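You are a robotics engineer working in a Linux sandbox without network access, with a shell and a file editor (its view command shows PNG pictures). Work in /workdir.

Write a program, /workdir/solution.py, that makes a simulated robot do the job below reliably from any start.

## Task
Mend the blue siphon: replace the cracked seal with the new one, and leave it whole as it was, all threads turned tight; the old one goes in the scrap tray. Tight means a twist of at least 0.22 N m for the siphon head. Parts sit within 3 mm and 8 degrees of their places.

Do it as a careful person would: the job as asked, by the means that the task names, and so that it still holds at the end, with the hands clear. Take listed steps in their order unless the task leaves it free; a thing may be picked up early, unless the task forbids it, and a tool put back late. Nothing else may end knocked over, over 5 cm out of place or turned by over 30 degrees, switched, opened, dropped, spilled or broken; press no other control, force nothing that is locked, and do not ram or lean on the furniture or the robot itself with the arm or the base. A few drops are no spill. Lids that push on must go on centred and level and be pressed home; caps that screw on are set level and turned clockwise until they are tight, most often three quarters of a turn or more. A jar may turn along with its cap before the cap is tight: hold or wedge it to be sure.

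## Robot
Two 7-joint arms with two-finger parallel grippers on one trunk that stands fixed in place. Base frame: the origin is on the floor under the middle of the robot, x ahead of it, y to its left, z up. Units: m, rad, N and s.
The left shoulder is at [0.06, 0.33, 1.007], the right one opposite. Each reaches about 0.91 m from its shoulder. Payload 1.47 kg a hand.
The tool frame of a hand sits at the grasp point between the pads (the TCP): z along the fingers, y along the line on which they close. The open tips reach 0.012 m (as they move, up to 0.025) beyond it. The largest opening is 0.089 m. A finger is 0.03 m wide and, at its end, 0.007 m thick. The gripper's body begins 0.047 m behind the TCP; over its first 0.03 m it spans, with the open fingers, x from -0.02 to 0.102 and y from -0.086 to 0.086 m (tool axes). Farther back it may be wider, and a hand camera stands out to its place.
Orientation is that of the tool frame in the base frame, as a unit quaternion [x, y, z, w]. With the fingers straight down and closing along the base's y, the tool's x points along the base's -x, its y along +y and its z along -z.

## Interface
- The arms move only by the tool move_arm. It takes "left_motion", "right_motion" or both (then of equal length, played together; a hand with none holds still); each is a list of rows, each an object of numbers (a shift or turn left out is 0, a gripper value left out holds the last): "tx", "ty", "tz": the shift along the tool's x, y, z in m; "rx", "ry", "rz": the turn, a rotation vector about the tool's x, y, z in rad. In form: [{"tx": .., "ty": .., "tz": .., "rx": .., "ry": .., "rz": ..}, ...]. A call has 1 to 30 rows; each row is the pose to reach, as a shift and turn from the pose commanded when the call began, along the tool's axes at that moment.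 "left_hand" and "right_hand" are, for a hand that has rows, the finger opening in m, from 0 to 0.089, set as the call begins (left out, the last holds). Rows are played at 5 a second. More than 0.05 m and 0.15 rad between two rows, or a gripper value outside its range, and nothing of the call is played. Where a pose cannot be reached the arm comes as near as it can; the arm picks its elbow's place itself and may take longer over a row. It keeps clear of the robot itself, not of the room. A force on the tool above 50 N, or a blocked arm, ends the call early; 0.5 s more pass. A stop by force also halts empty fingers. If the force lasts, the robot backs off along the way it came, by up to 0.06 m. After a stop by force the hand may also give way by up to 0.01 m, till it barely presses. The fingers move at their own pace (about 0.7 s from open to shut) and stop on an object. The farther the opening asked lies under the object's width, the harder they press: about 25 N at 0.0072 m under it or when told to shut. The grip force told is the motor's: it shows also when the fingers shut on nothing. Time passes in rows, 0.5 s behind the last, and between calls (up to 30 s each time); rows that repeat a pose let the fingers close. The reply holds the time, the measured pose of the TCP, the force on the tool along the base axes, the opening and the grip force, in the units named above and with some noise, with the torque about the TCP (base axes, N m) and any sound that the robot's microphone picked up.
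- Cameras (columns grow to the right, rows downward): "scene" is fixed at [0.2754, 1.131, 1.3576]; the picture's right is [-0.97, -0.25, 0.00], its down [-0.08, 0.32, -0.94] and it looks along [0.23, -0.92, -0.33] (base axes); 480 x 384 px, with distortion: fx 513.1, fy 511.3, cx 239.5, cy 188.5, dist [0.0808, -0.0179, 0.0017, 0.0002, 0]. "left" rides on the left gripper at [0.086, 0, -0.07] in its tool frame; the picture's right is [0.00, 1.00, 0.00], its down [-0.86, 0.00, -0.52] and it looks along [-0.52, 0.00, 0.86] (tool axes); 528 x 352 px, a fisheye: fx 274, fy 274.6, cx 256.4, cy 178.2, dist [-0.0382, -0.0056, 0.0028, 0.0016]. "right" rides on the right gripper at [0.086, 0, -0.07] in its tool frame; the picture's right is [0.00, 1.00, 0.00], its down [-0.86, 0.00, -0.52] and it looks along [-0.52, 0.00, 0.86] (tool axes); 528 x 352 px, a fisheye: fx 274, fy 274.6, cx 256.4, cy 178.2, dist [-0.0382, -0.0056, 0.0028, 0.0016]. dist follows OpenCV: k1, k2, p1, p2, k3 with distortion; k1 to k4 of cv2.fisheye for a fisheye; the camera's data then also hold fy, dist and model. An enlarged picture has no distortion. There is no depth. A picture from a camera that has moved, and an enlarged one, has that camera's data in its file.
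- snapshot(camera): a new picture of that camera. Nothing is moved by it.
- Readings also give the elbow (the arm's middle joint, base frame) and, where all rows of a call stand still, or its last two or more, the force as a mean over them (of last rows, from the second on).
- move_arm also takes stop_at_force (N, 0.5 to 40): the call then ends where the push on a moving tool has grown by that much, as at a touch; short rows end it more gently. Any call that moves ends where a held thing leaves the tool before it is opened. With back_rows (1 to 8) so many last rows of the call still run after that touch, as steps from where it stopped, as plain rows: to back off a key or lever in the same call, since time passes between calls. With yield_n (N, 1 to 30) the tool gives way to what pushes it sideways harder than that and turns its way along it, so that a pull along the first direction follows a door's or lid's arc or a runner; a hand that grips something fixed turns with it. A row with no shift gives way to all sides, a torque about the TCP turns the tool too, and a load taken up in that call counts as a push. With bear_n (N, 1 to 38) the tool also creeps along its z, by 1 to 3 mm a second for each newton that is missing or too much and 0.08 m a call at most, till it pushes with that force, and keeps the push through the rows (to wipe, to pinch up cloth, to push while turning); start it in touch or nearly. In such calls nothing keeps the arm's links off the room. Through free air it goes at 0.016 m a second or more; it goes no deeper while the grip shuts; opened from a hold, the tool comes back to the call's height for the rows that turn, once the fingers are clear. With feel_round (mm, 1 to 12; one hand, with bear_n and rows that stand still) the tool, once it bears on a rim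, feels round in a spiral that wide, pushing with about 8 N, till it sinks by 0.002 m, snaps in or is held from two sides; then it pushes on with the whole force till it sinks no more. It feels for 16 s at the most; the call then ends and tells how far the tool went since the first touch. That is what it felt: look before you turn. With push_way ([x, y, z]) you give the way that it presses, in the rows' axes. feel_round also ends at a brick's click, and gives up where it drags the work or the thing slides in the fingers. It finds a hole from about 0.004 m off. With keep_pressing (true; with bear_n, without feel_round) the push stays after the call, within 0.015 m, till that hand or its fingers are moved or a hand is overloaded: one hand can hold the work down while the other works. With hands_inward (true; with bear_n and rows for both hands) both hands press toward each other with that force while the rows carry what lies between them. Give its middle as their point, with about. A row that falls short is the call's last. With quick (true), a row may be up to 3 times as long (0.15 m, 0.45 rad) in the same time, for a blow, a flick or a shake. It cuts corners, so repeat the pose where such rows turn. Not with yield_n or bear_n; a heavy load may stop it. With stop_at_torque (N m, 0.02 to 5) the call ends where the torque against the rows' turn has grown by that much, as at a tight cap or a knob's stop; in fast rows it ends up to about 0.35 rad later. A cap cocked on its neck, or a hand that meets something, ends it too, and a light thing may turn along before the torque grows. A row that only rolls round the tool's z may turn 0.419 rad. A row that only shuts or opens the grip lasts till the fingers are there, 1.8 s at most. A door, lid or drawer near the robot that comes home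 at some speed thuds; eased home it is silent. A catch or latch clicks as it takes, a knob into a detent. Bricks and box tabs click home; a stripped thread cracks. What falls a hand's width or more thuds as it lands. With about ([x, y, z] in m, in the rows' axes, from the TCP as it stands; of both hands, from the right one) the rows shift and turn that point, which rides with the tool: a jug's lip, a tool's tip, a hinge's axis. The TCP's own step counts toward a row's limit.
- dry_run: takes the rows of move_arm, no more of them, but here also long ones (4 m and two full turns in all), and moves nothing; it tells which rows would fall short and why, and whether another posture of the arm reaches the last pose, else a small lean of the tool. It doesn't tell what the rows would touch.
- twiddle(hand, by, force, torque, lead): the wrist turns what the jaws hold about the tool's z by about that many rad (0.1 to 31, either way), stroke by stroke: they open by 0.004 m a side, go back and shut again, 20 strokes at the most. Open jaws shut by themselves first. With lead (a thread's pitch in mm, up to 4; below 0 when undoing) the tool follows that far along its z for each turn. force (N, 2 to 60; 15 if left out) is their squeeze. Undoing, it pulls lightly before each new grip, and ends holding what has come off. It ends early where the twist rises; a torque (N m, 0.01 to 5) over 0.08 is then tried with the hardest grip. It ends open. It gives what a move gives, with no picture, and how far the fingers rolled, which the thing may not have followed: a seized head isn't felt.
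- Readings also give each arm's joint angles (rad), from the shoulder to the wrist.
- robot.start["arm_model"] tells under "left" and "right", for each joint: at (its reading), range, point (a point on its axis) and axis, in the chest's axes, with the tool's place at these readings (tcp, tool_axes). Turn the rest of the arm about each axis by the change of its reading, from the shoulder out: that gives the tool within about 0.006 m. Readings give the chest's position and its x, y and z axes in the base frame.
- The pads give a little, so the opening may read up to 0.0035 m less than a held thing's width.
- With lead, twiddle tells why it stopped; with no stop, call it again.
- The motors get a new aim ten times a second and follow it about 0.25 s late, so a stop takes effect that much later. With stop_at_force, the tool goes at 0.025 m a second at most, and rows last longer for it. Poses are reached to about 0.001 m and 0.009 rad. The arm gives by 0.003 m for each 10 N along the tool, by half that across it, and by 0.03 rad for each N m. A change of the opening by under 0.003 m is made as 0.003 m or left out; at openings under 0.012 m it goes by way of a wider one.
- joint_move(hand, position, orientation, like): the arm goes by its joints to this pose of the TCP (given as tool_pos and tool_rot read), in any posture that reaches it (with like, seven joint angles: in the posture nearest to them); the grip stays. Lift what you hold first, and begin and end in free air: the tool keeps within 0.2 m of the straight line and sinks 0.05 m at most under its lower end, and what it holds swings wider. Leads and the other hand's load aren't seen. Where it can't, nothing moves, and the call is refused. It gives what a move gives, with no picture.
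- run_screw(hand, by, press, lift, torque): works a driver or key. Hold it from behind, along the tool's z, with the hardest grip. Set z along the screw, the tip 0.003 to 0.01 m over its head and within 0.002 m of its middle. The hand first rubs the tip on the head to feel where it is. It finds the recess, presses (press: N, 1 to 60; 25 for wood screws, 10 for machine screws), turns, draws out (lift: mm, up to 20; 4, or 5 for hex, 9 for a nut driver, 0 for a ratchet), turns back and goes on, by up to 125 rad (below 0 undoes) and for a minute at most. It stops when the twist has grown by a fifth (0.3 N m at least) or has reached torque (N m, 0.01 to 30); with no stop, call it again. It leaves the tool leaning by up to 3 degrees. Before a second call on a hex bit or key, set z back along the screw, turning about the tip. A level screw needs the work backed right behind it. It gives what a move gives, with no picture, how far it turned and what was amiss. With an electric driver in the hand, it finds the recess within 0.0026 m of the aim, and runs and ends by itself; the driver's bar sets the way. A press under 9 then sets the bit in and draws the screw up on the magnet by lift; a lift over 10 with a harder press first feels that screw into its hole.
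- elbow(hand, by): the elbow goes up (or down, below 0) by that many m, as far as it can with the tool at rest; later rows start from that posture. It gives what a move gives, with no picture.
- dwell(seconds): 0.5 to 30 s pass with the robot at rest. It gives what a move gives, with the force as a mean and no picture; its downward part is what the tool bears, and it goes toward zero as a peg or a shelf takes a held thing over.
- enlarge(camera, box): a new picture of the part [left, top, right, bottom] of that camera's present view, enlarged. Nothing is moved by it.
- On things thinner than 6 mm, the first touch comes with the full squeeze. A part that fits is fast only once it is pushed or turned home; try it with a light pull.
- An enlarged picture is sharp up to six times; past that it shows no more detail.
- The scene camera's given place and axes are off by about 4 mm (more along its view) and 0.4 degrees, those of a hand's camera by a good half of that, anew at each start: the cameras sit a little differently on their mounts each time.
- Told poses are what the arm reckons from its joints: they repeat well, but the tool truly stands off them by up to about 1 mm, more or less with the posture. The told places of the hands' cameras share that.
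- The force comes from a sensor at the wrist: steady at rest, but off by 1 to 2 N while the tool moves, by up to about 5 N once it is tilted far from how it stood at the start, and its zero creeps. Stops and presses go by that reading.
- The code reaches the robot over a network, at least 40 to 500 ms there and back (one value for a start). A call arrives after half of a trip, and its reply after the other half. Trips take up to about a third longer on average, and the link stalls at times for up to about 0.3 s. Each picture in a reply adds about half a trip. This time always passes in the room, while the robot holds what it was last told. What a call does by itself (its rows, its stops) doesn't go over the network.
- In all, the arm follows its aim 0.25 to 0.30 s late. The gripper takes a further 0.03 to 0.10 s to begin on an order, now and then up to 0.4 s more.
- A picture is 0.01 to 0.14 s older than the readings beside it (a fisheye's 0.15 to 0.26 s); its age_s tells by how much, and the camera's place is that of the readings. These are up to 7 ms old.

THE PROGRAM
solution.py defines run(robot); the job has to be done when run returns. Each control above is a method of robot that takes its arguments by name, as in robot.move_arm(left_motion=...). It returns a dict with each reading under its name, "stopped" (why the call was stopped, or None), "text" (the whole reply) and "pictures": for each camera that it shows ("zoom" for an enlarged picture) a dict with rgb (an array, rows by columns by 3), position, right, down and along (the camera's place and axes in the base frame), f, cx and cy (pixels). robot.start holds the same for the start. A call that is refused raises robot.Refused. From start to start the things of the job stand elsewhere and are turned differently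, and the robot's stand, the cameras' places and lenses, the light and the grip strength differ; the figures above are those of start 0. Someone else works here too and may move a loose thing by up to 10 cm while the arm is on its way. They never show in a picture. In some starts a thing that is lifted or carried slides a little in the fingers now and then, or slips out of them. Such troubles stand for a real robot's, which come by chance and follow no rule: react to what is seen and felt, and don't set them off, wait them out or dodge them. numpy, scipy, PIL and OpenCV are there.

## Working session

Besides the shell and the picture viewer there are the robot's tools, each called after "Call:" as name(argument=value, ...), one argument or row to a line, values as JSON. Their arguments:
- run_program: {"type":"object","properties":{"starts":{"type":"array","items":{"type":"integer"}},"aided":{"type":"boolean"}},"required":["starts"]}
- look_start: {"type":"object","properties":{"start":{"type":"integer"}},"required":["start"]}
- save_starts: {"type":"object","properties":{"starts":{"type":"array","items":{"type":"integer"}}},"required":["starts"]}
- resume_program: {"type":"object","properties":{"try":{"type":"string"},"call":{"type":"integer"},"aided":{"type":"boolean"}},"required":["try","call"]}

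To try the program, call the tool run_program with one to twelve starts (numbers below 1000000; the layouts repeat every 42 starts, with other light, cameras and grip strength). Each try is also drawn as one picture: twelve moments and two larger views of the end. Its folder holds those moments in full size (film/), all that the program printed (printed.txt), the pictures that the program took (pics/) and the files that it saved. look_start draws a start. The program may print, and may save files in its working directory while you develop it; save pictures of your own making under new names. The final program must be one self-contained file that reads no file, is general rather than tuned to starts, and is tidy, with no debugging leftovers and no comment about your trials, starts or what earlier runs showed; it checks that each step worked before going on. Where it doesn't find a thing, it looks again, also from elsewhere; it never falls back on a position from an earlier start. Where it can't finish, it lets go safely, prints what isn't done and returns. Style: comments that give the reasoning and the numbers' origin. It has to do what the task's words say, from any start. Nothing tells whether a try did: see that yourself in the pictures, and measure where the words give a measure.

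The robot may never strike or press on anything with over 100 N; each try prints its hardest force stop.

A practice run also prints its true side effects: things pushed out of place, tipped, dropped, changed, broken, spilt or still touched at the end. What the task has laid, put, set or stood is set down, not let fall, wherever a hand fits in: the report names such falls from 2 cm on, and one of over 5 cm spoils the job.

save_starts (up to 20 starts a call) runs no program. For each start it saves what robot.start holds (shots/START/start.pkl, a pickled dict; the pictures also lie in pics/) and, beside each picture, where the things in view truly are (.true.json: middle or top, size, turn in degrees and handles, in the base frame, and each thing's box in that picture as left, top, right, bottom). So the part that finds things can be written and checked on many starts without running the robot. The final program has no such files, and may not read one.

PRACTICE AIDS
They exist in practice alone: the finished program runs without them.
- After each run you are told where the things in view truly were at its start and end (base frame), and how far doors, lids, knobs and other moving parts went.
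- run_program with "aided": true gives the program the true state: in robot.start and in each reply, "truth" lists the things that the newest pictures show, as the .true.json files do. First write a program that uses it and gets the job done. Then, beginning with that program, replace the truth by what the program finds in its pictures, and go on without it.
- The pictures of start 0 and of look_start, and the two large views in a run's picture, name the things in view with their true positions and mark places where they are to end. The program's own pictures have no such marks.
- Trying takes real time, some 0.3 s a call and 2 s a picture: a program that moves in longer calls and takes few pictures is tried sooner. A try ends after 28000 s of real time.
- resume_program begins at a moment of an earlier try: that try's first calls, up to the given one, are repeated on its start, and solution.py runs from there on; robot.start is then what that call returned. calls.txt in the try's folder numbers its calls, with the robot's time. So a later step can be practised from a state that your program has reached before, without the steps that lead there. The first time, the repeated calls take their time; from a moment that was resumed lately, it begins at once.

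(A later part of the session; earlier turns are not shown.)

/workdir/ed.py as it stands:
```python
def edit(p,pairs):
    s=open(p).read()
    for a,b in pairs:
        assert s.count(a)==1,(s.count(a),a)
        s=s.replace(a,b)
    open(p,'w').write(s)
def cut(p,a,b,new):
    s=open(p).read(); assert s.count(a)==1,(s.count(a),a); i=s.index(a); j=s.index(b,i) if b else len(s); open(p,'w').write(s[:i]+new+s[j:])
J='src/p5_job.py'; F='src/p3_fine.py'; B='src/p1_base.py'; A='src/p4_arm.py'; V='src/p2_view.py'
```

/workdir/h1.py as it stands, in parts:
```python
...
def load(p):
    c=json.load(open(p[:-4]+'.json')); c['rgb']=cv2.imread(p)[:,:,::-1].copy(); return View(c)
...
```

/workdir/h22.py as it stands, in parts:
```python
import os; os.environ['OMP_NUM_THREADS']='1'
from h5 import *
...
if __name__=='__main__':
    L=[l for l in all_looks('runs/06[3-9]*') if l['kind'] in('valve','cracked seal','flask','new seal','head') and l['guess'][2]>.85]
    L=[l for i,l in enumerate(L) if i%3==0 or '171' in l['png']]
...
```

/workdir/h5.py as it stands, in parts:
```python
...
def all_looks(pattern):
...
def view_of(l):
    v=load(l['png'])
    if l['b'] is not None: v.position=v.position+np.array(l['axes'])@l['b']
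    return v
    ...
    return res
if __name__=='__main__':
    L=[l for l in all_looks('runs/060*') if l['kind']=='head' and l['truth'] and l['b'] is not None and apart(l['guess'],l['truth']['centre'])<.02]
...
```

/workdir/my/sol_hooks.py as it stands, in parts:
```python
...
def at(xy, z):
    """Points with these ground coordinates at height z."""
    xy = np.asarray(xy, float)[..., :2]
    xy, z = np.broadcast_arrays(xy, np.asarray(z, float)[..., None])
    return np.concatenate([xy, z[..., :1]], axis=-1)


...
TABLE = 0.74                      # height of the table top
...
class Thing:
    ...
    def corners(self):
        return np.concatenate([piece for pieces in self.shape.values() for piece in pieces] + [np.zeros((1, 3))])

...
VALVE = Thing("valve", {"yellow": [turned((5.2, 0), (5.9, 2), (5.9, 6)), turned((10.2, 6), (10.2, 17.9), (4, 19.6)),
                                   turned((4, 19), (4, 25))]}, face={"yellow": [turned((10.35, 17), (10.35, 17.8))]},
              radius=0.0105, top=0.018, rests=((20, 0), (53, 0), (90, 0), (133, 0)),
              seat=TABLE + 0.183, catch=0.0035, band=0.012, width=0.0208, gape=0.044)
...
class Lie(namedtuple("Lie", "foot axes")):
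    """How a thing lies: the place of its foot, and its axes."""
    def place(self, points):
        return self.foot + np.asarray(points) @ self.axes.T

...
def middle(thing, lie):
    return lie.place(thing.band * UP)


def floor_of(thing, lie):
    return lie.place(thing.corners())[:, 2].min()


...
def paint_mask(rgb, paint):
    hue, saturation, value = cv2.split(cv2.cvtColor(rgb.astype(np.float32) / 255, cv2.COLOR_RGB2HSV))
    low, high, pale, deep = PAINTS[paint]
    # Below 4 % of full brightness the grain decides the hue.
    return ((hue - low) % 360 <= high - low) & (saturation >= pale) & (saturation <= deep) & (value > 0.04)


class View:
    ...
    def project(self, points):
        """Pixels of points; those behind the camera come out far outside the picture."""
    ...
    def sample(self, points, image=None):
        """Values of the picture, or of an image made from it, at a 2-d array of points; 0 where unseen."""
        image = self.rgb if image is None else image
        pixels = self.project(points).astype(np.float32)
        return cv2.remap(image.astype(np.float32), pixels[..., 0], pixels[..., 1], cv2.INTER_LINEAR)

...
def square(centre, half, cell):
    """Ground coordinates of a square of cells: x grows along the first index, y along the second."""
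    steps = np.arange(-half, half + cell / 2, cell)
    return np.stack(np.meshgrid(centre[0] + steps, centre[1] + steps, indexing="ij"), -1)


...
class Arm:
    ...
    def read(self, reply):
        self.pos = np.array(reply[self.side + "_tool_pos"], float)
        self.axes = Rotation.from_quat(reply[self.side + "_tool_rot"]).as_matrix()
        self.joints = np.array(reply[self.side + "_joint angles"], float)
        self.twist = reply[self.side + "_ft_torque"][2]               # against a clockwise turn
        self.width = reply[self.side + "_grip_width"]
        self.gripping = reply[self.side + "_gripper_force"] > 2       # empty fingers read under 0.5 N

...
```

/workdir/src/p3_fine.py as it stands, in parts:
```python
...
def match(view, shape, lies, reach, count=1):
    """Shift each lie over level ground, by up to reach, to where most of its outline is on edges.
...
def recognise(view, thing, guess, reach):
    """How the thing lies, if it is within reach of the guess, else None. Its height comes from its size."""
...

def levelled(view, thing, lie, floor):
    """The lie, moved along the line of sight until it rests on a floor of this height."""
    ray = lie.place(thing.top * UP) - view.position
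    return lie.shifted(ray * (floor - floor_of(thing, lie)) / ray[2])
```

View /workdir/my/m.png

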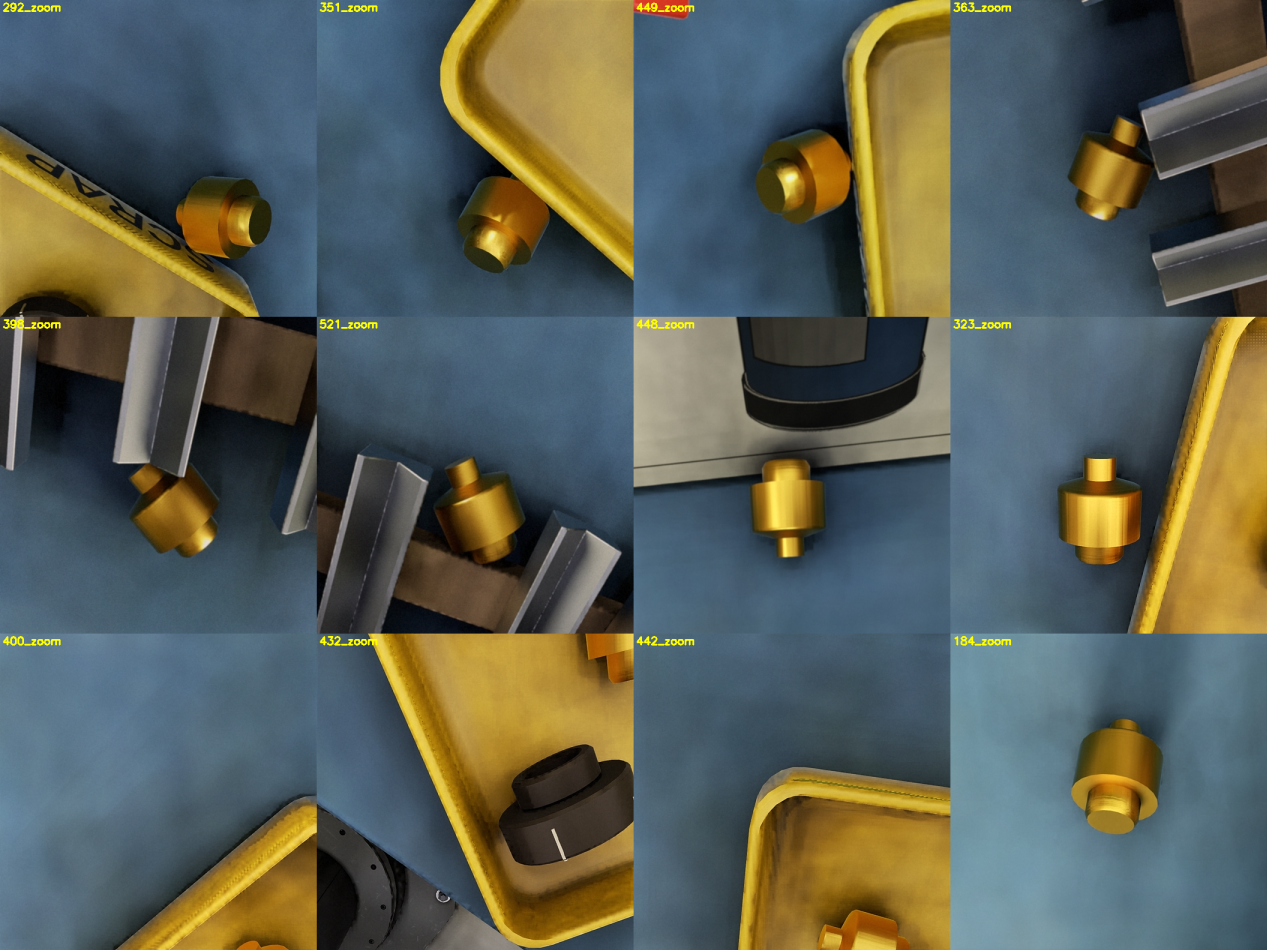

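```bash
cd /workdir; python3 - <<'EOF'
import glob,json,collections,re
import numpy as np
D=collections.defaultdict(list)
for p in sorted(glob.glob('shots/*/pics/*.true.json'))[:240]:
    T=json.load(open(p)); T=T if isinstance(T,list) else T.get('things',T)
    for t in T: D[t['name']].append(t)
for n,L in D.items():
    c=np.array([t.get('centre',t.get('top',[0,0,0])) for t in L]); print(n,len(L),c.min(0),c.max(0),L[0].get('size'))
# widths at grips
W=collections.defaultdict(list)
for d in sorted(glob.glob('runs/06[3-9]_start*')+glob.glob('runs/072*')):
    try: L=open(d+'/log.txt').read().split('\n'); M={l.split()[0]:l for l in open(d+'/moves.txt')}
    except: continue
    for l in L:
        m=re.match(r'(\d+) take \w+ (.*)  -> True',l)
        if m and str(int(m[1])-2) in M: W[m[2]].append(float(re.search(r' w([\d.]+)',M[str(int(m[1])-2)])[1])*1000)
for n,w in W.items(): print(n,len(w),np.sort(w)[:4],np.median(w),np.sort(w)[-8:])
EOF
```

```text
siphon flask 240 [ 0.382 -0.134  0.829] [0.684 0.188 0.829] [0.088, 0.088, 0.178]
new seal 240 [ 0.377 -0.266  0.753] [0.735 0.    0.753] [0.034, 0.034, 0.018]
siphon head 240 [ 0.382 -0.134  0.938] [0.684 0.187 0.938] [0.117, 0.052, 0.07]
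scrap 240 [ 0.451 -0.124  0.744] [0.756 0.205 0.744] [0.094, 0.094]
spares dish 87 [ 0.377 -0.266  0.746] [0.607 0.    0.746] [0.085, 0.085, 0.012]
grate bar 276 [ 0.384 -0.43   0.757] [ 0.636 -0.23   0.757] [0.016, 0.19, 0.021]
bar rest 15 [ 0.51  -0.38   0.746] [ 0.61  -0.23   0.746] [0.148, 0.3, 0.012]
scrap tray 24 [ 0.451 -0.114  0.754] [0.641 0.005 0.754] [0.1, 0.1, 0.028]
firebrick 3 [ 0.378 -0.533  0.751] [ 0.378 -0.533  0.751] [0.074, 0.054, 0.022]
valve 247 [20.6 20.6 20.6 20.6] 20.8 [20.9 21.7 22.6 23.1 23.7 23.8 24.  24.8]
cracked seal 96 [29.5 29.9 29.9 29.9] 30.4 [30.9 31.1 31.1 31.2 31.2 31.2 31.3 31.3]
new seal 92 [29.5 29.7 29.9 29.9] 30.5 [31.1 31.1 31.2 31.3 31.3 31.3 31.4 31.6]
head 79 [48.6 48.6 48.6 48.6] 48.800000000000004 [49.  49.  50.4 50.4 50.5 51.1 51.2 52. ]
```

```bash
cd /workdir; python3 - <<'EOF'
from ed import *
edit(F,[('''def levelled(view''','''def clutter(view, part, lie):
    """Points on whatever stands within the fingers' span round a small part on the table."""
    covered = np.uint8(~(paint_mask(view.rgb, "table") | paint_mask(view.rgb, "flask")))
    centre = middle(part, lie)
    own = view.project(centre + 1.25 * (lie.place(part.corners()) - centre))
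    cv2.fillConvexPoly(covered, cv2.convexHull(np.int32(own)), 0)
    # The things here are about 0.025 high. So a cell is taken if the sight is barred both low and high over it.
    ground = square(centre, part.gape / 2 + 0.014, 0.002)
    taken = np.minimum(*(view.sample(at(ground, TABLE + z), covered) for z in (0.008, 0.02))) > 0.5
    taken = cv2.morphologyEx(np.uint8(taken), cv2.MORPH_OPEN, np.ones((2, 2), np.uint8), anchor=(0, 0)) > 0
    return np.concatenate([at(ground[taken], TABLE + z) for z in (0.005, 0.025)])


def levelled(view''')])
EOF
cat > h24.py <<'EOF'
import os; os.environ['OMP_NUM_THREADS']='1'
from h5 import *
cv2.setNumThreads(1)
def one(l):
    v=view_of(l); g=Lie(np.array(l['guess']),np.array(l['gaxes'])); lie=recognise(v,VALVE,g,.025)
    if lie is None: return None
    lie=levelled(v,VALVE,lie,TABLE); c=clutter(v,VALVE,lie); im=v.rgb[:,:,::-1].copy()
    for p in v.project(c[len(c)//2:]-[0,0,.011]): cv2.circle(im,tuple(np.int32(p)),3,(0,0,255),-1)
    return len(c)//2, cv2.resize(im,(250,250))
if __name__=='__main__':
    L=[l for l in all_looks('runs/06[3-9]*')+all_looks('runs/072*') if l['kind']=='valve' and abs(floor_of(VALVE,Lie(np.array(l['guess']),np.array(l['gaxes'])))-TABLE)<.001]
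    L=L[::2]
    with Pool() as P: R=P.map(one,L)
    R=[(r[0],l['png'][5:].replace('/pics/',' ')[:-9],r[1]) for l,r in zip(L,R) if r]
    print(len(R),'zero',sum(r[0]==0 for r in R))
    S={}
    for r in R:
        if r[0]: S.setdefault(r[1].split()[0],[]).append(r)
    for k,v in S.items(): print(k,[r[0] for r in v])
    ims=[cv2.putText(r[2],r[1],(2,12),0,.45,(0,255,255)) for v in S.values() for r in (v[0],v[-1])[:len(v)]][:30]
    ims+=[ims[0]*0]*(-len(ims)%6)
    cv2.imwrite('my/m.png',np.vstack([np.hstack(ims[i:i+6]) for i in range(0,len(ims),6)]))
EOF
time python3 h24.py
```

```text
263 zero 189
063_start113 [4]
063_start118 [38]
064_start126 [83]
064_start130 [8]
064_start132 [4]
065_start1005 [30, 67]
065_start1009 [37]
065_start1010 [98]
065_start1011 [14, 6]
065_start1014 [501, 338]
066_start142 [57]
066_start145 [57]
066_start148 [179]
067_start142 [98]
067_start149 [274, 503]
069_start157 [4]
069_start166 [149, 360, 414]
069_start170 [260]
069_start172 [264]
069_start173 [66, 70, 54, 74, 83, 88]
069_start175 [165]
072_start1017 [367, 452, 128, 72]
072_start1018 [19, 6, 4]
072_start1020 [337, 289, 105]
072_start1021 [14]
072_start1022 [301, 265]
072_start1023 [388, 419, 330, 411, 414, 393, 395, 357, 388, 304, 313, 305]
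072_start1024 [79, 26]
072_start1025 [323]
072_start1027 [19, 27, 650]
072_start1028 [16, 257, 225, 217, 217, 219, 247, 145, 173, 460, 375]
real	1m38.231s
user	3m3.708s
sys	0m4.787s
```

View /workdir/my/m.png

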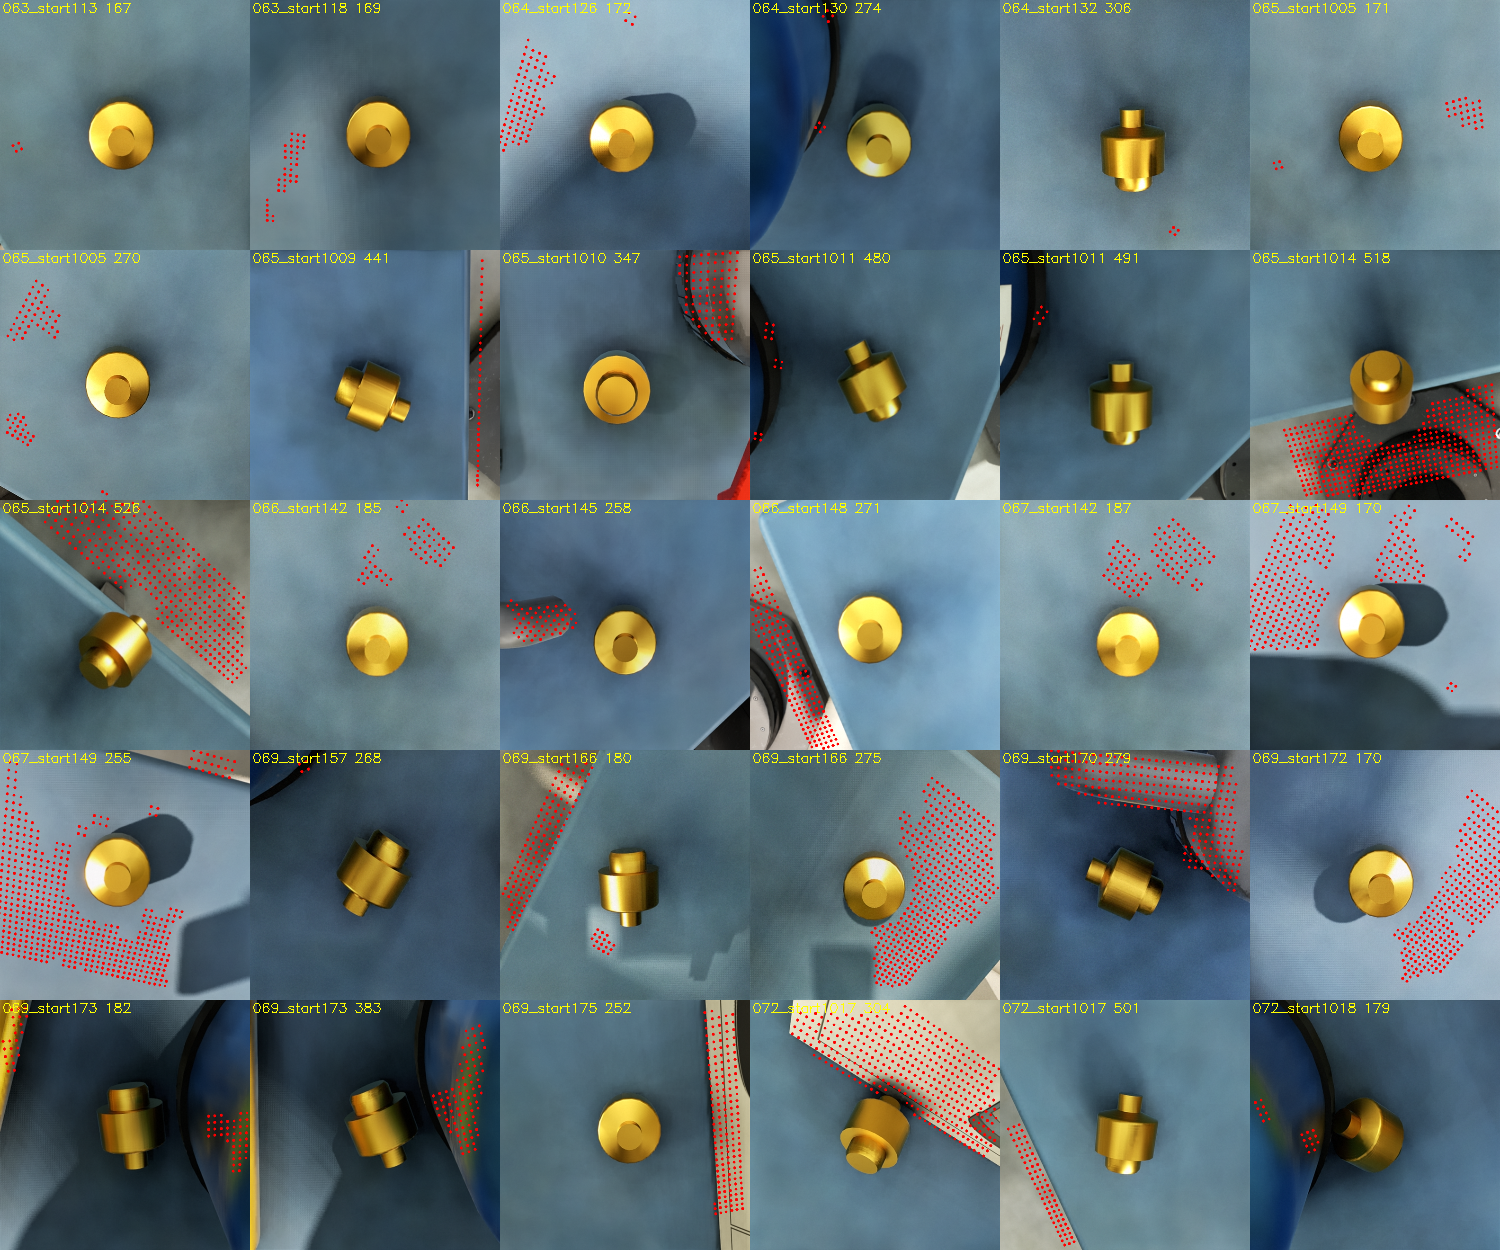

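```bash
cd /workdir; ls; wc -l src/*.py; cat build.sh
```

```text
build.sh
cs.py
data.py
dev.py
e1.py
e10.py
e11.py
e12.py
e13.py
e14.py
e15.py
e16.py
e17.py
e2.py
e3.py
e4.py
e5.py
e6.py
e7.py
e8.py
e9.py
ed.py
geo.py
h1.py
h10.py
h11.py
h12.py
h13.py
h14.py
h15.py
h16.py
h17.py
h18.py
h19.py
h2.py
h20.py
h21.py
h22.py
h23.py
h24.py
h3.py
h4.py
h5.py
h6.py
h7.py
h8.py
h9.py
lg.sh
mk.sh
mkresume.py
mont.py
my
off
old
pics
probe.py
runs
shots
solution.py
src
start0
t1.py
t10.py
t11.py
t12.py
t13.py
t14.py
t15.py
t16.py
t17.py
t18.py
t19.py
t2.py
t20.py
t21.py
t22.py
t23.py
t24.py
t25.py
t26.py
t27.py
t28.py
t29.py
t3.py
t30.py
t31.py
t32.py
t33.py
t34.py
t35.py
t36.py
t4.py
t5.py
t6.py
t7.py
t8.py
t9.py
tab.py
toy.py
toy2.py
   114 src/hooks.py
    68 src/hooks_v1.py
   190 src/p1_base.py
   167 src/p2_view.py
   226 src/p3_fine.py
   260 src/p4_arm.py
   899 src/p5_job.py
    16 src/x.py
    65 src/x_b.py
    46 src/x_c.py
    33 src/x_drop.py
    41 src/x_drop2.py
    78 src/x_eng.py
    13 src/x_feel.py
    20 src/x_tol.py
    54 src/x_top.py
  2290 total
cd /workdir && cat src/p1_base.py src/p2_view.py src/p3_fine.py src/p4_arm.py src/p5_job.py ${1:+src/$1} > solution.py && python3 -c "import ast;ast.parse(open('/workdir/solution.py').read())"
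```

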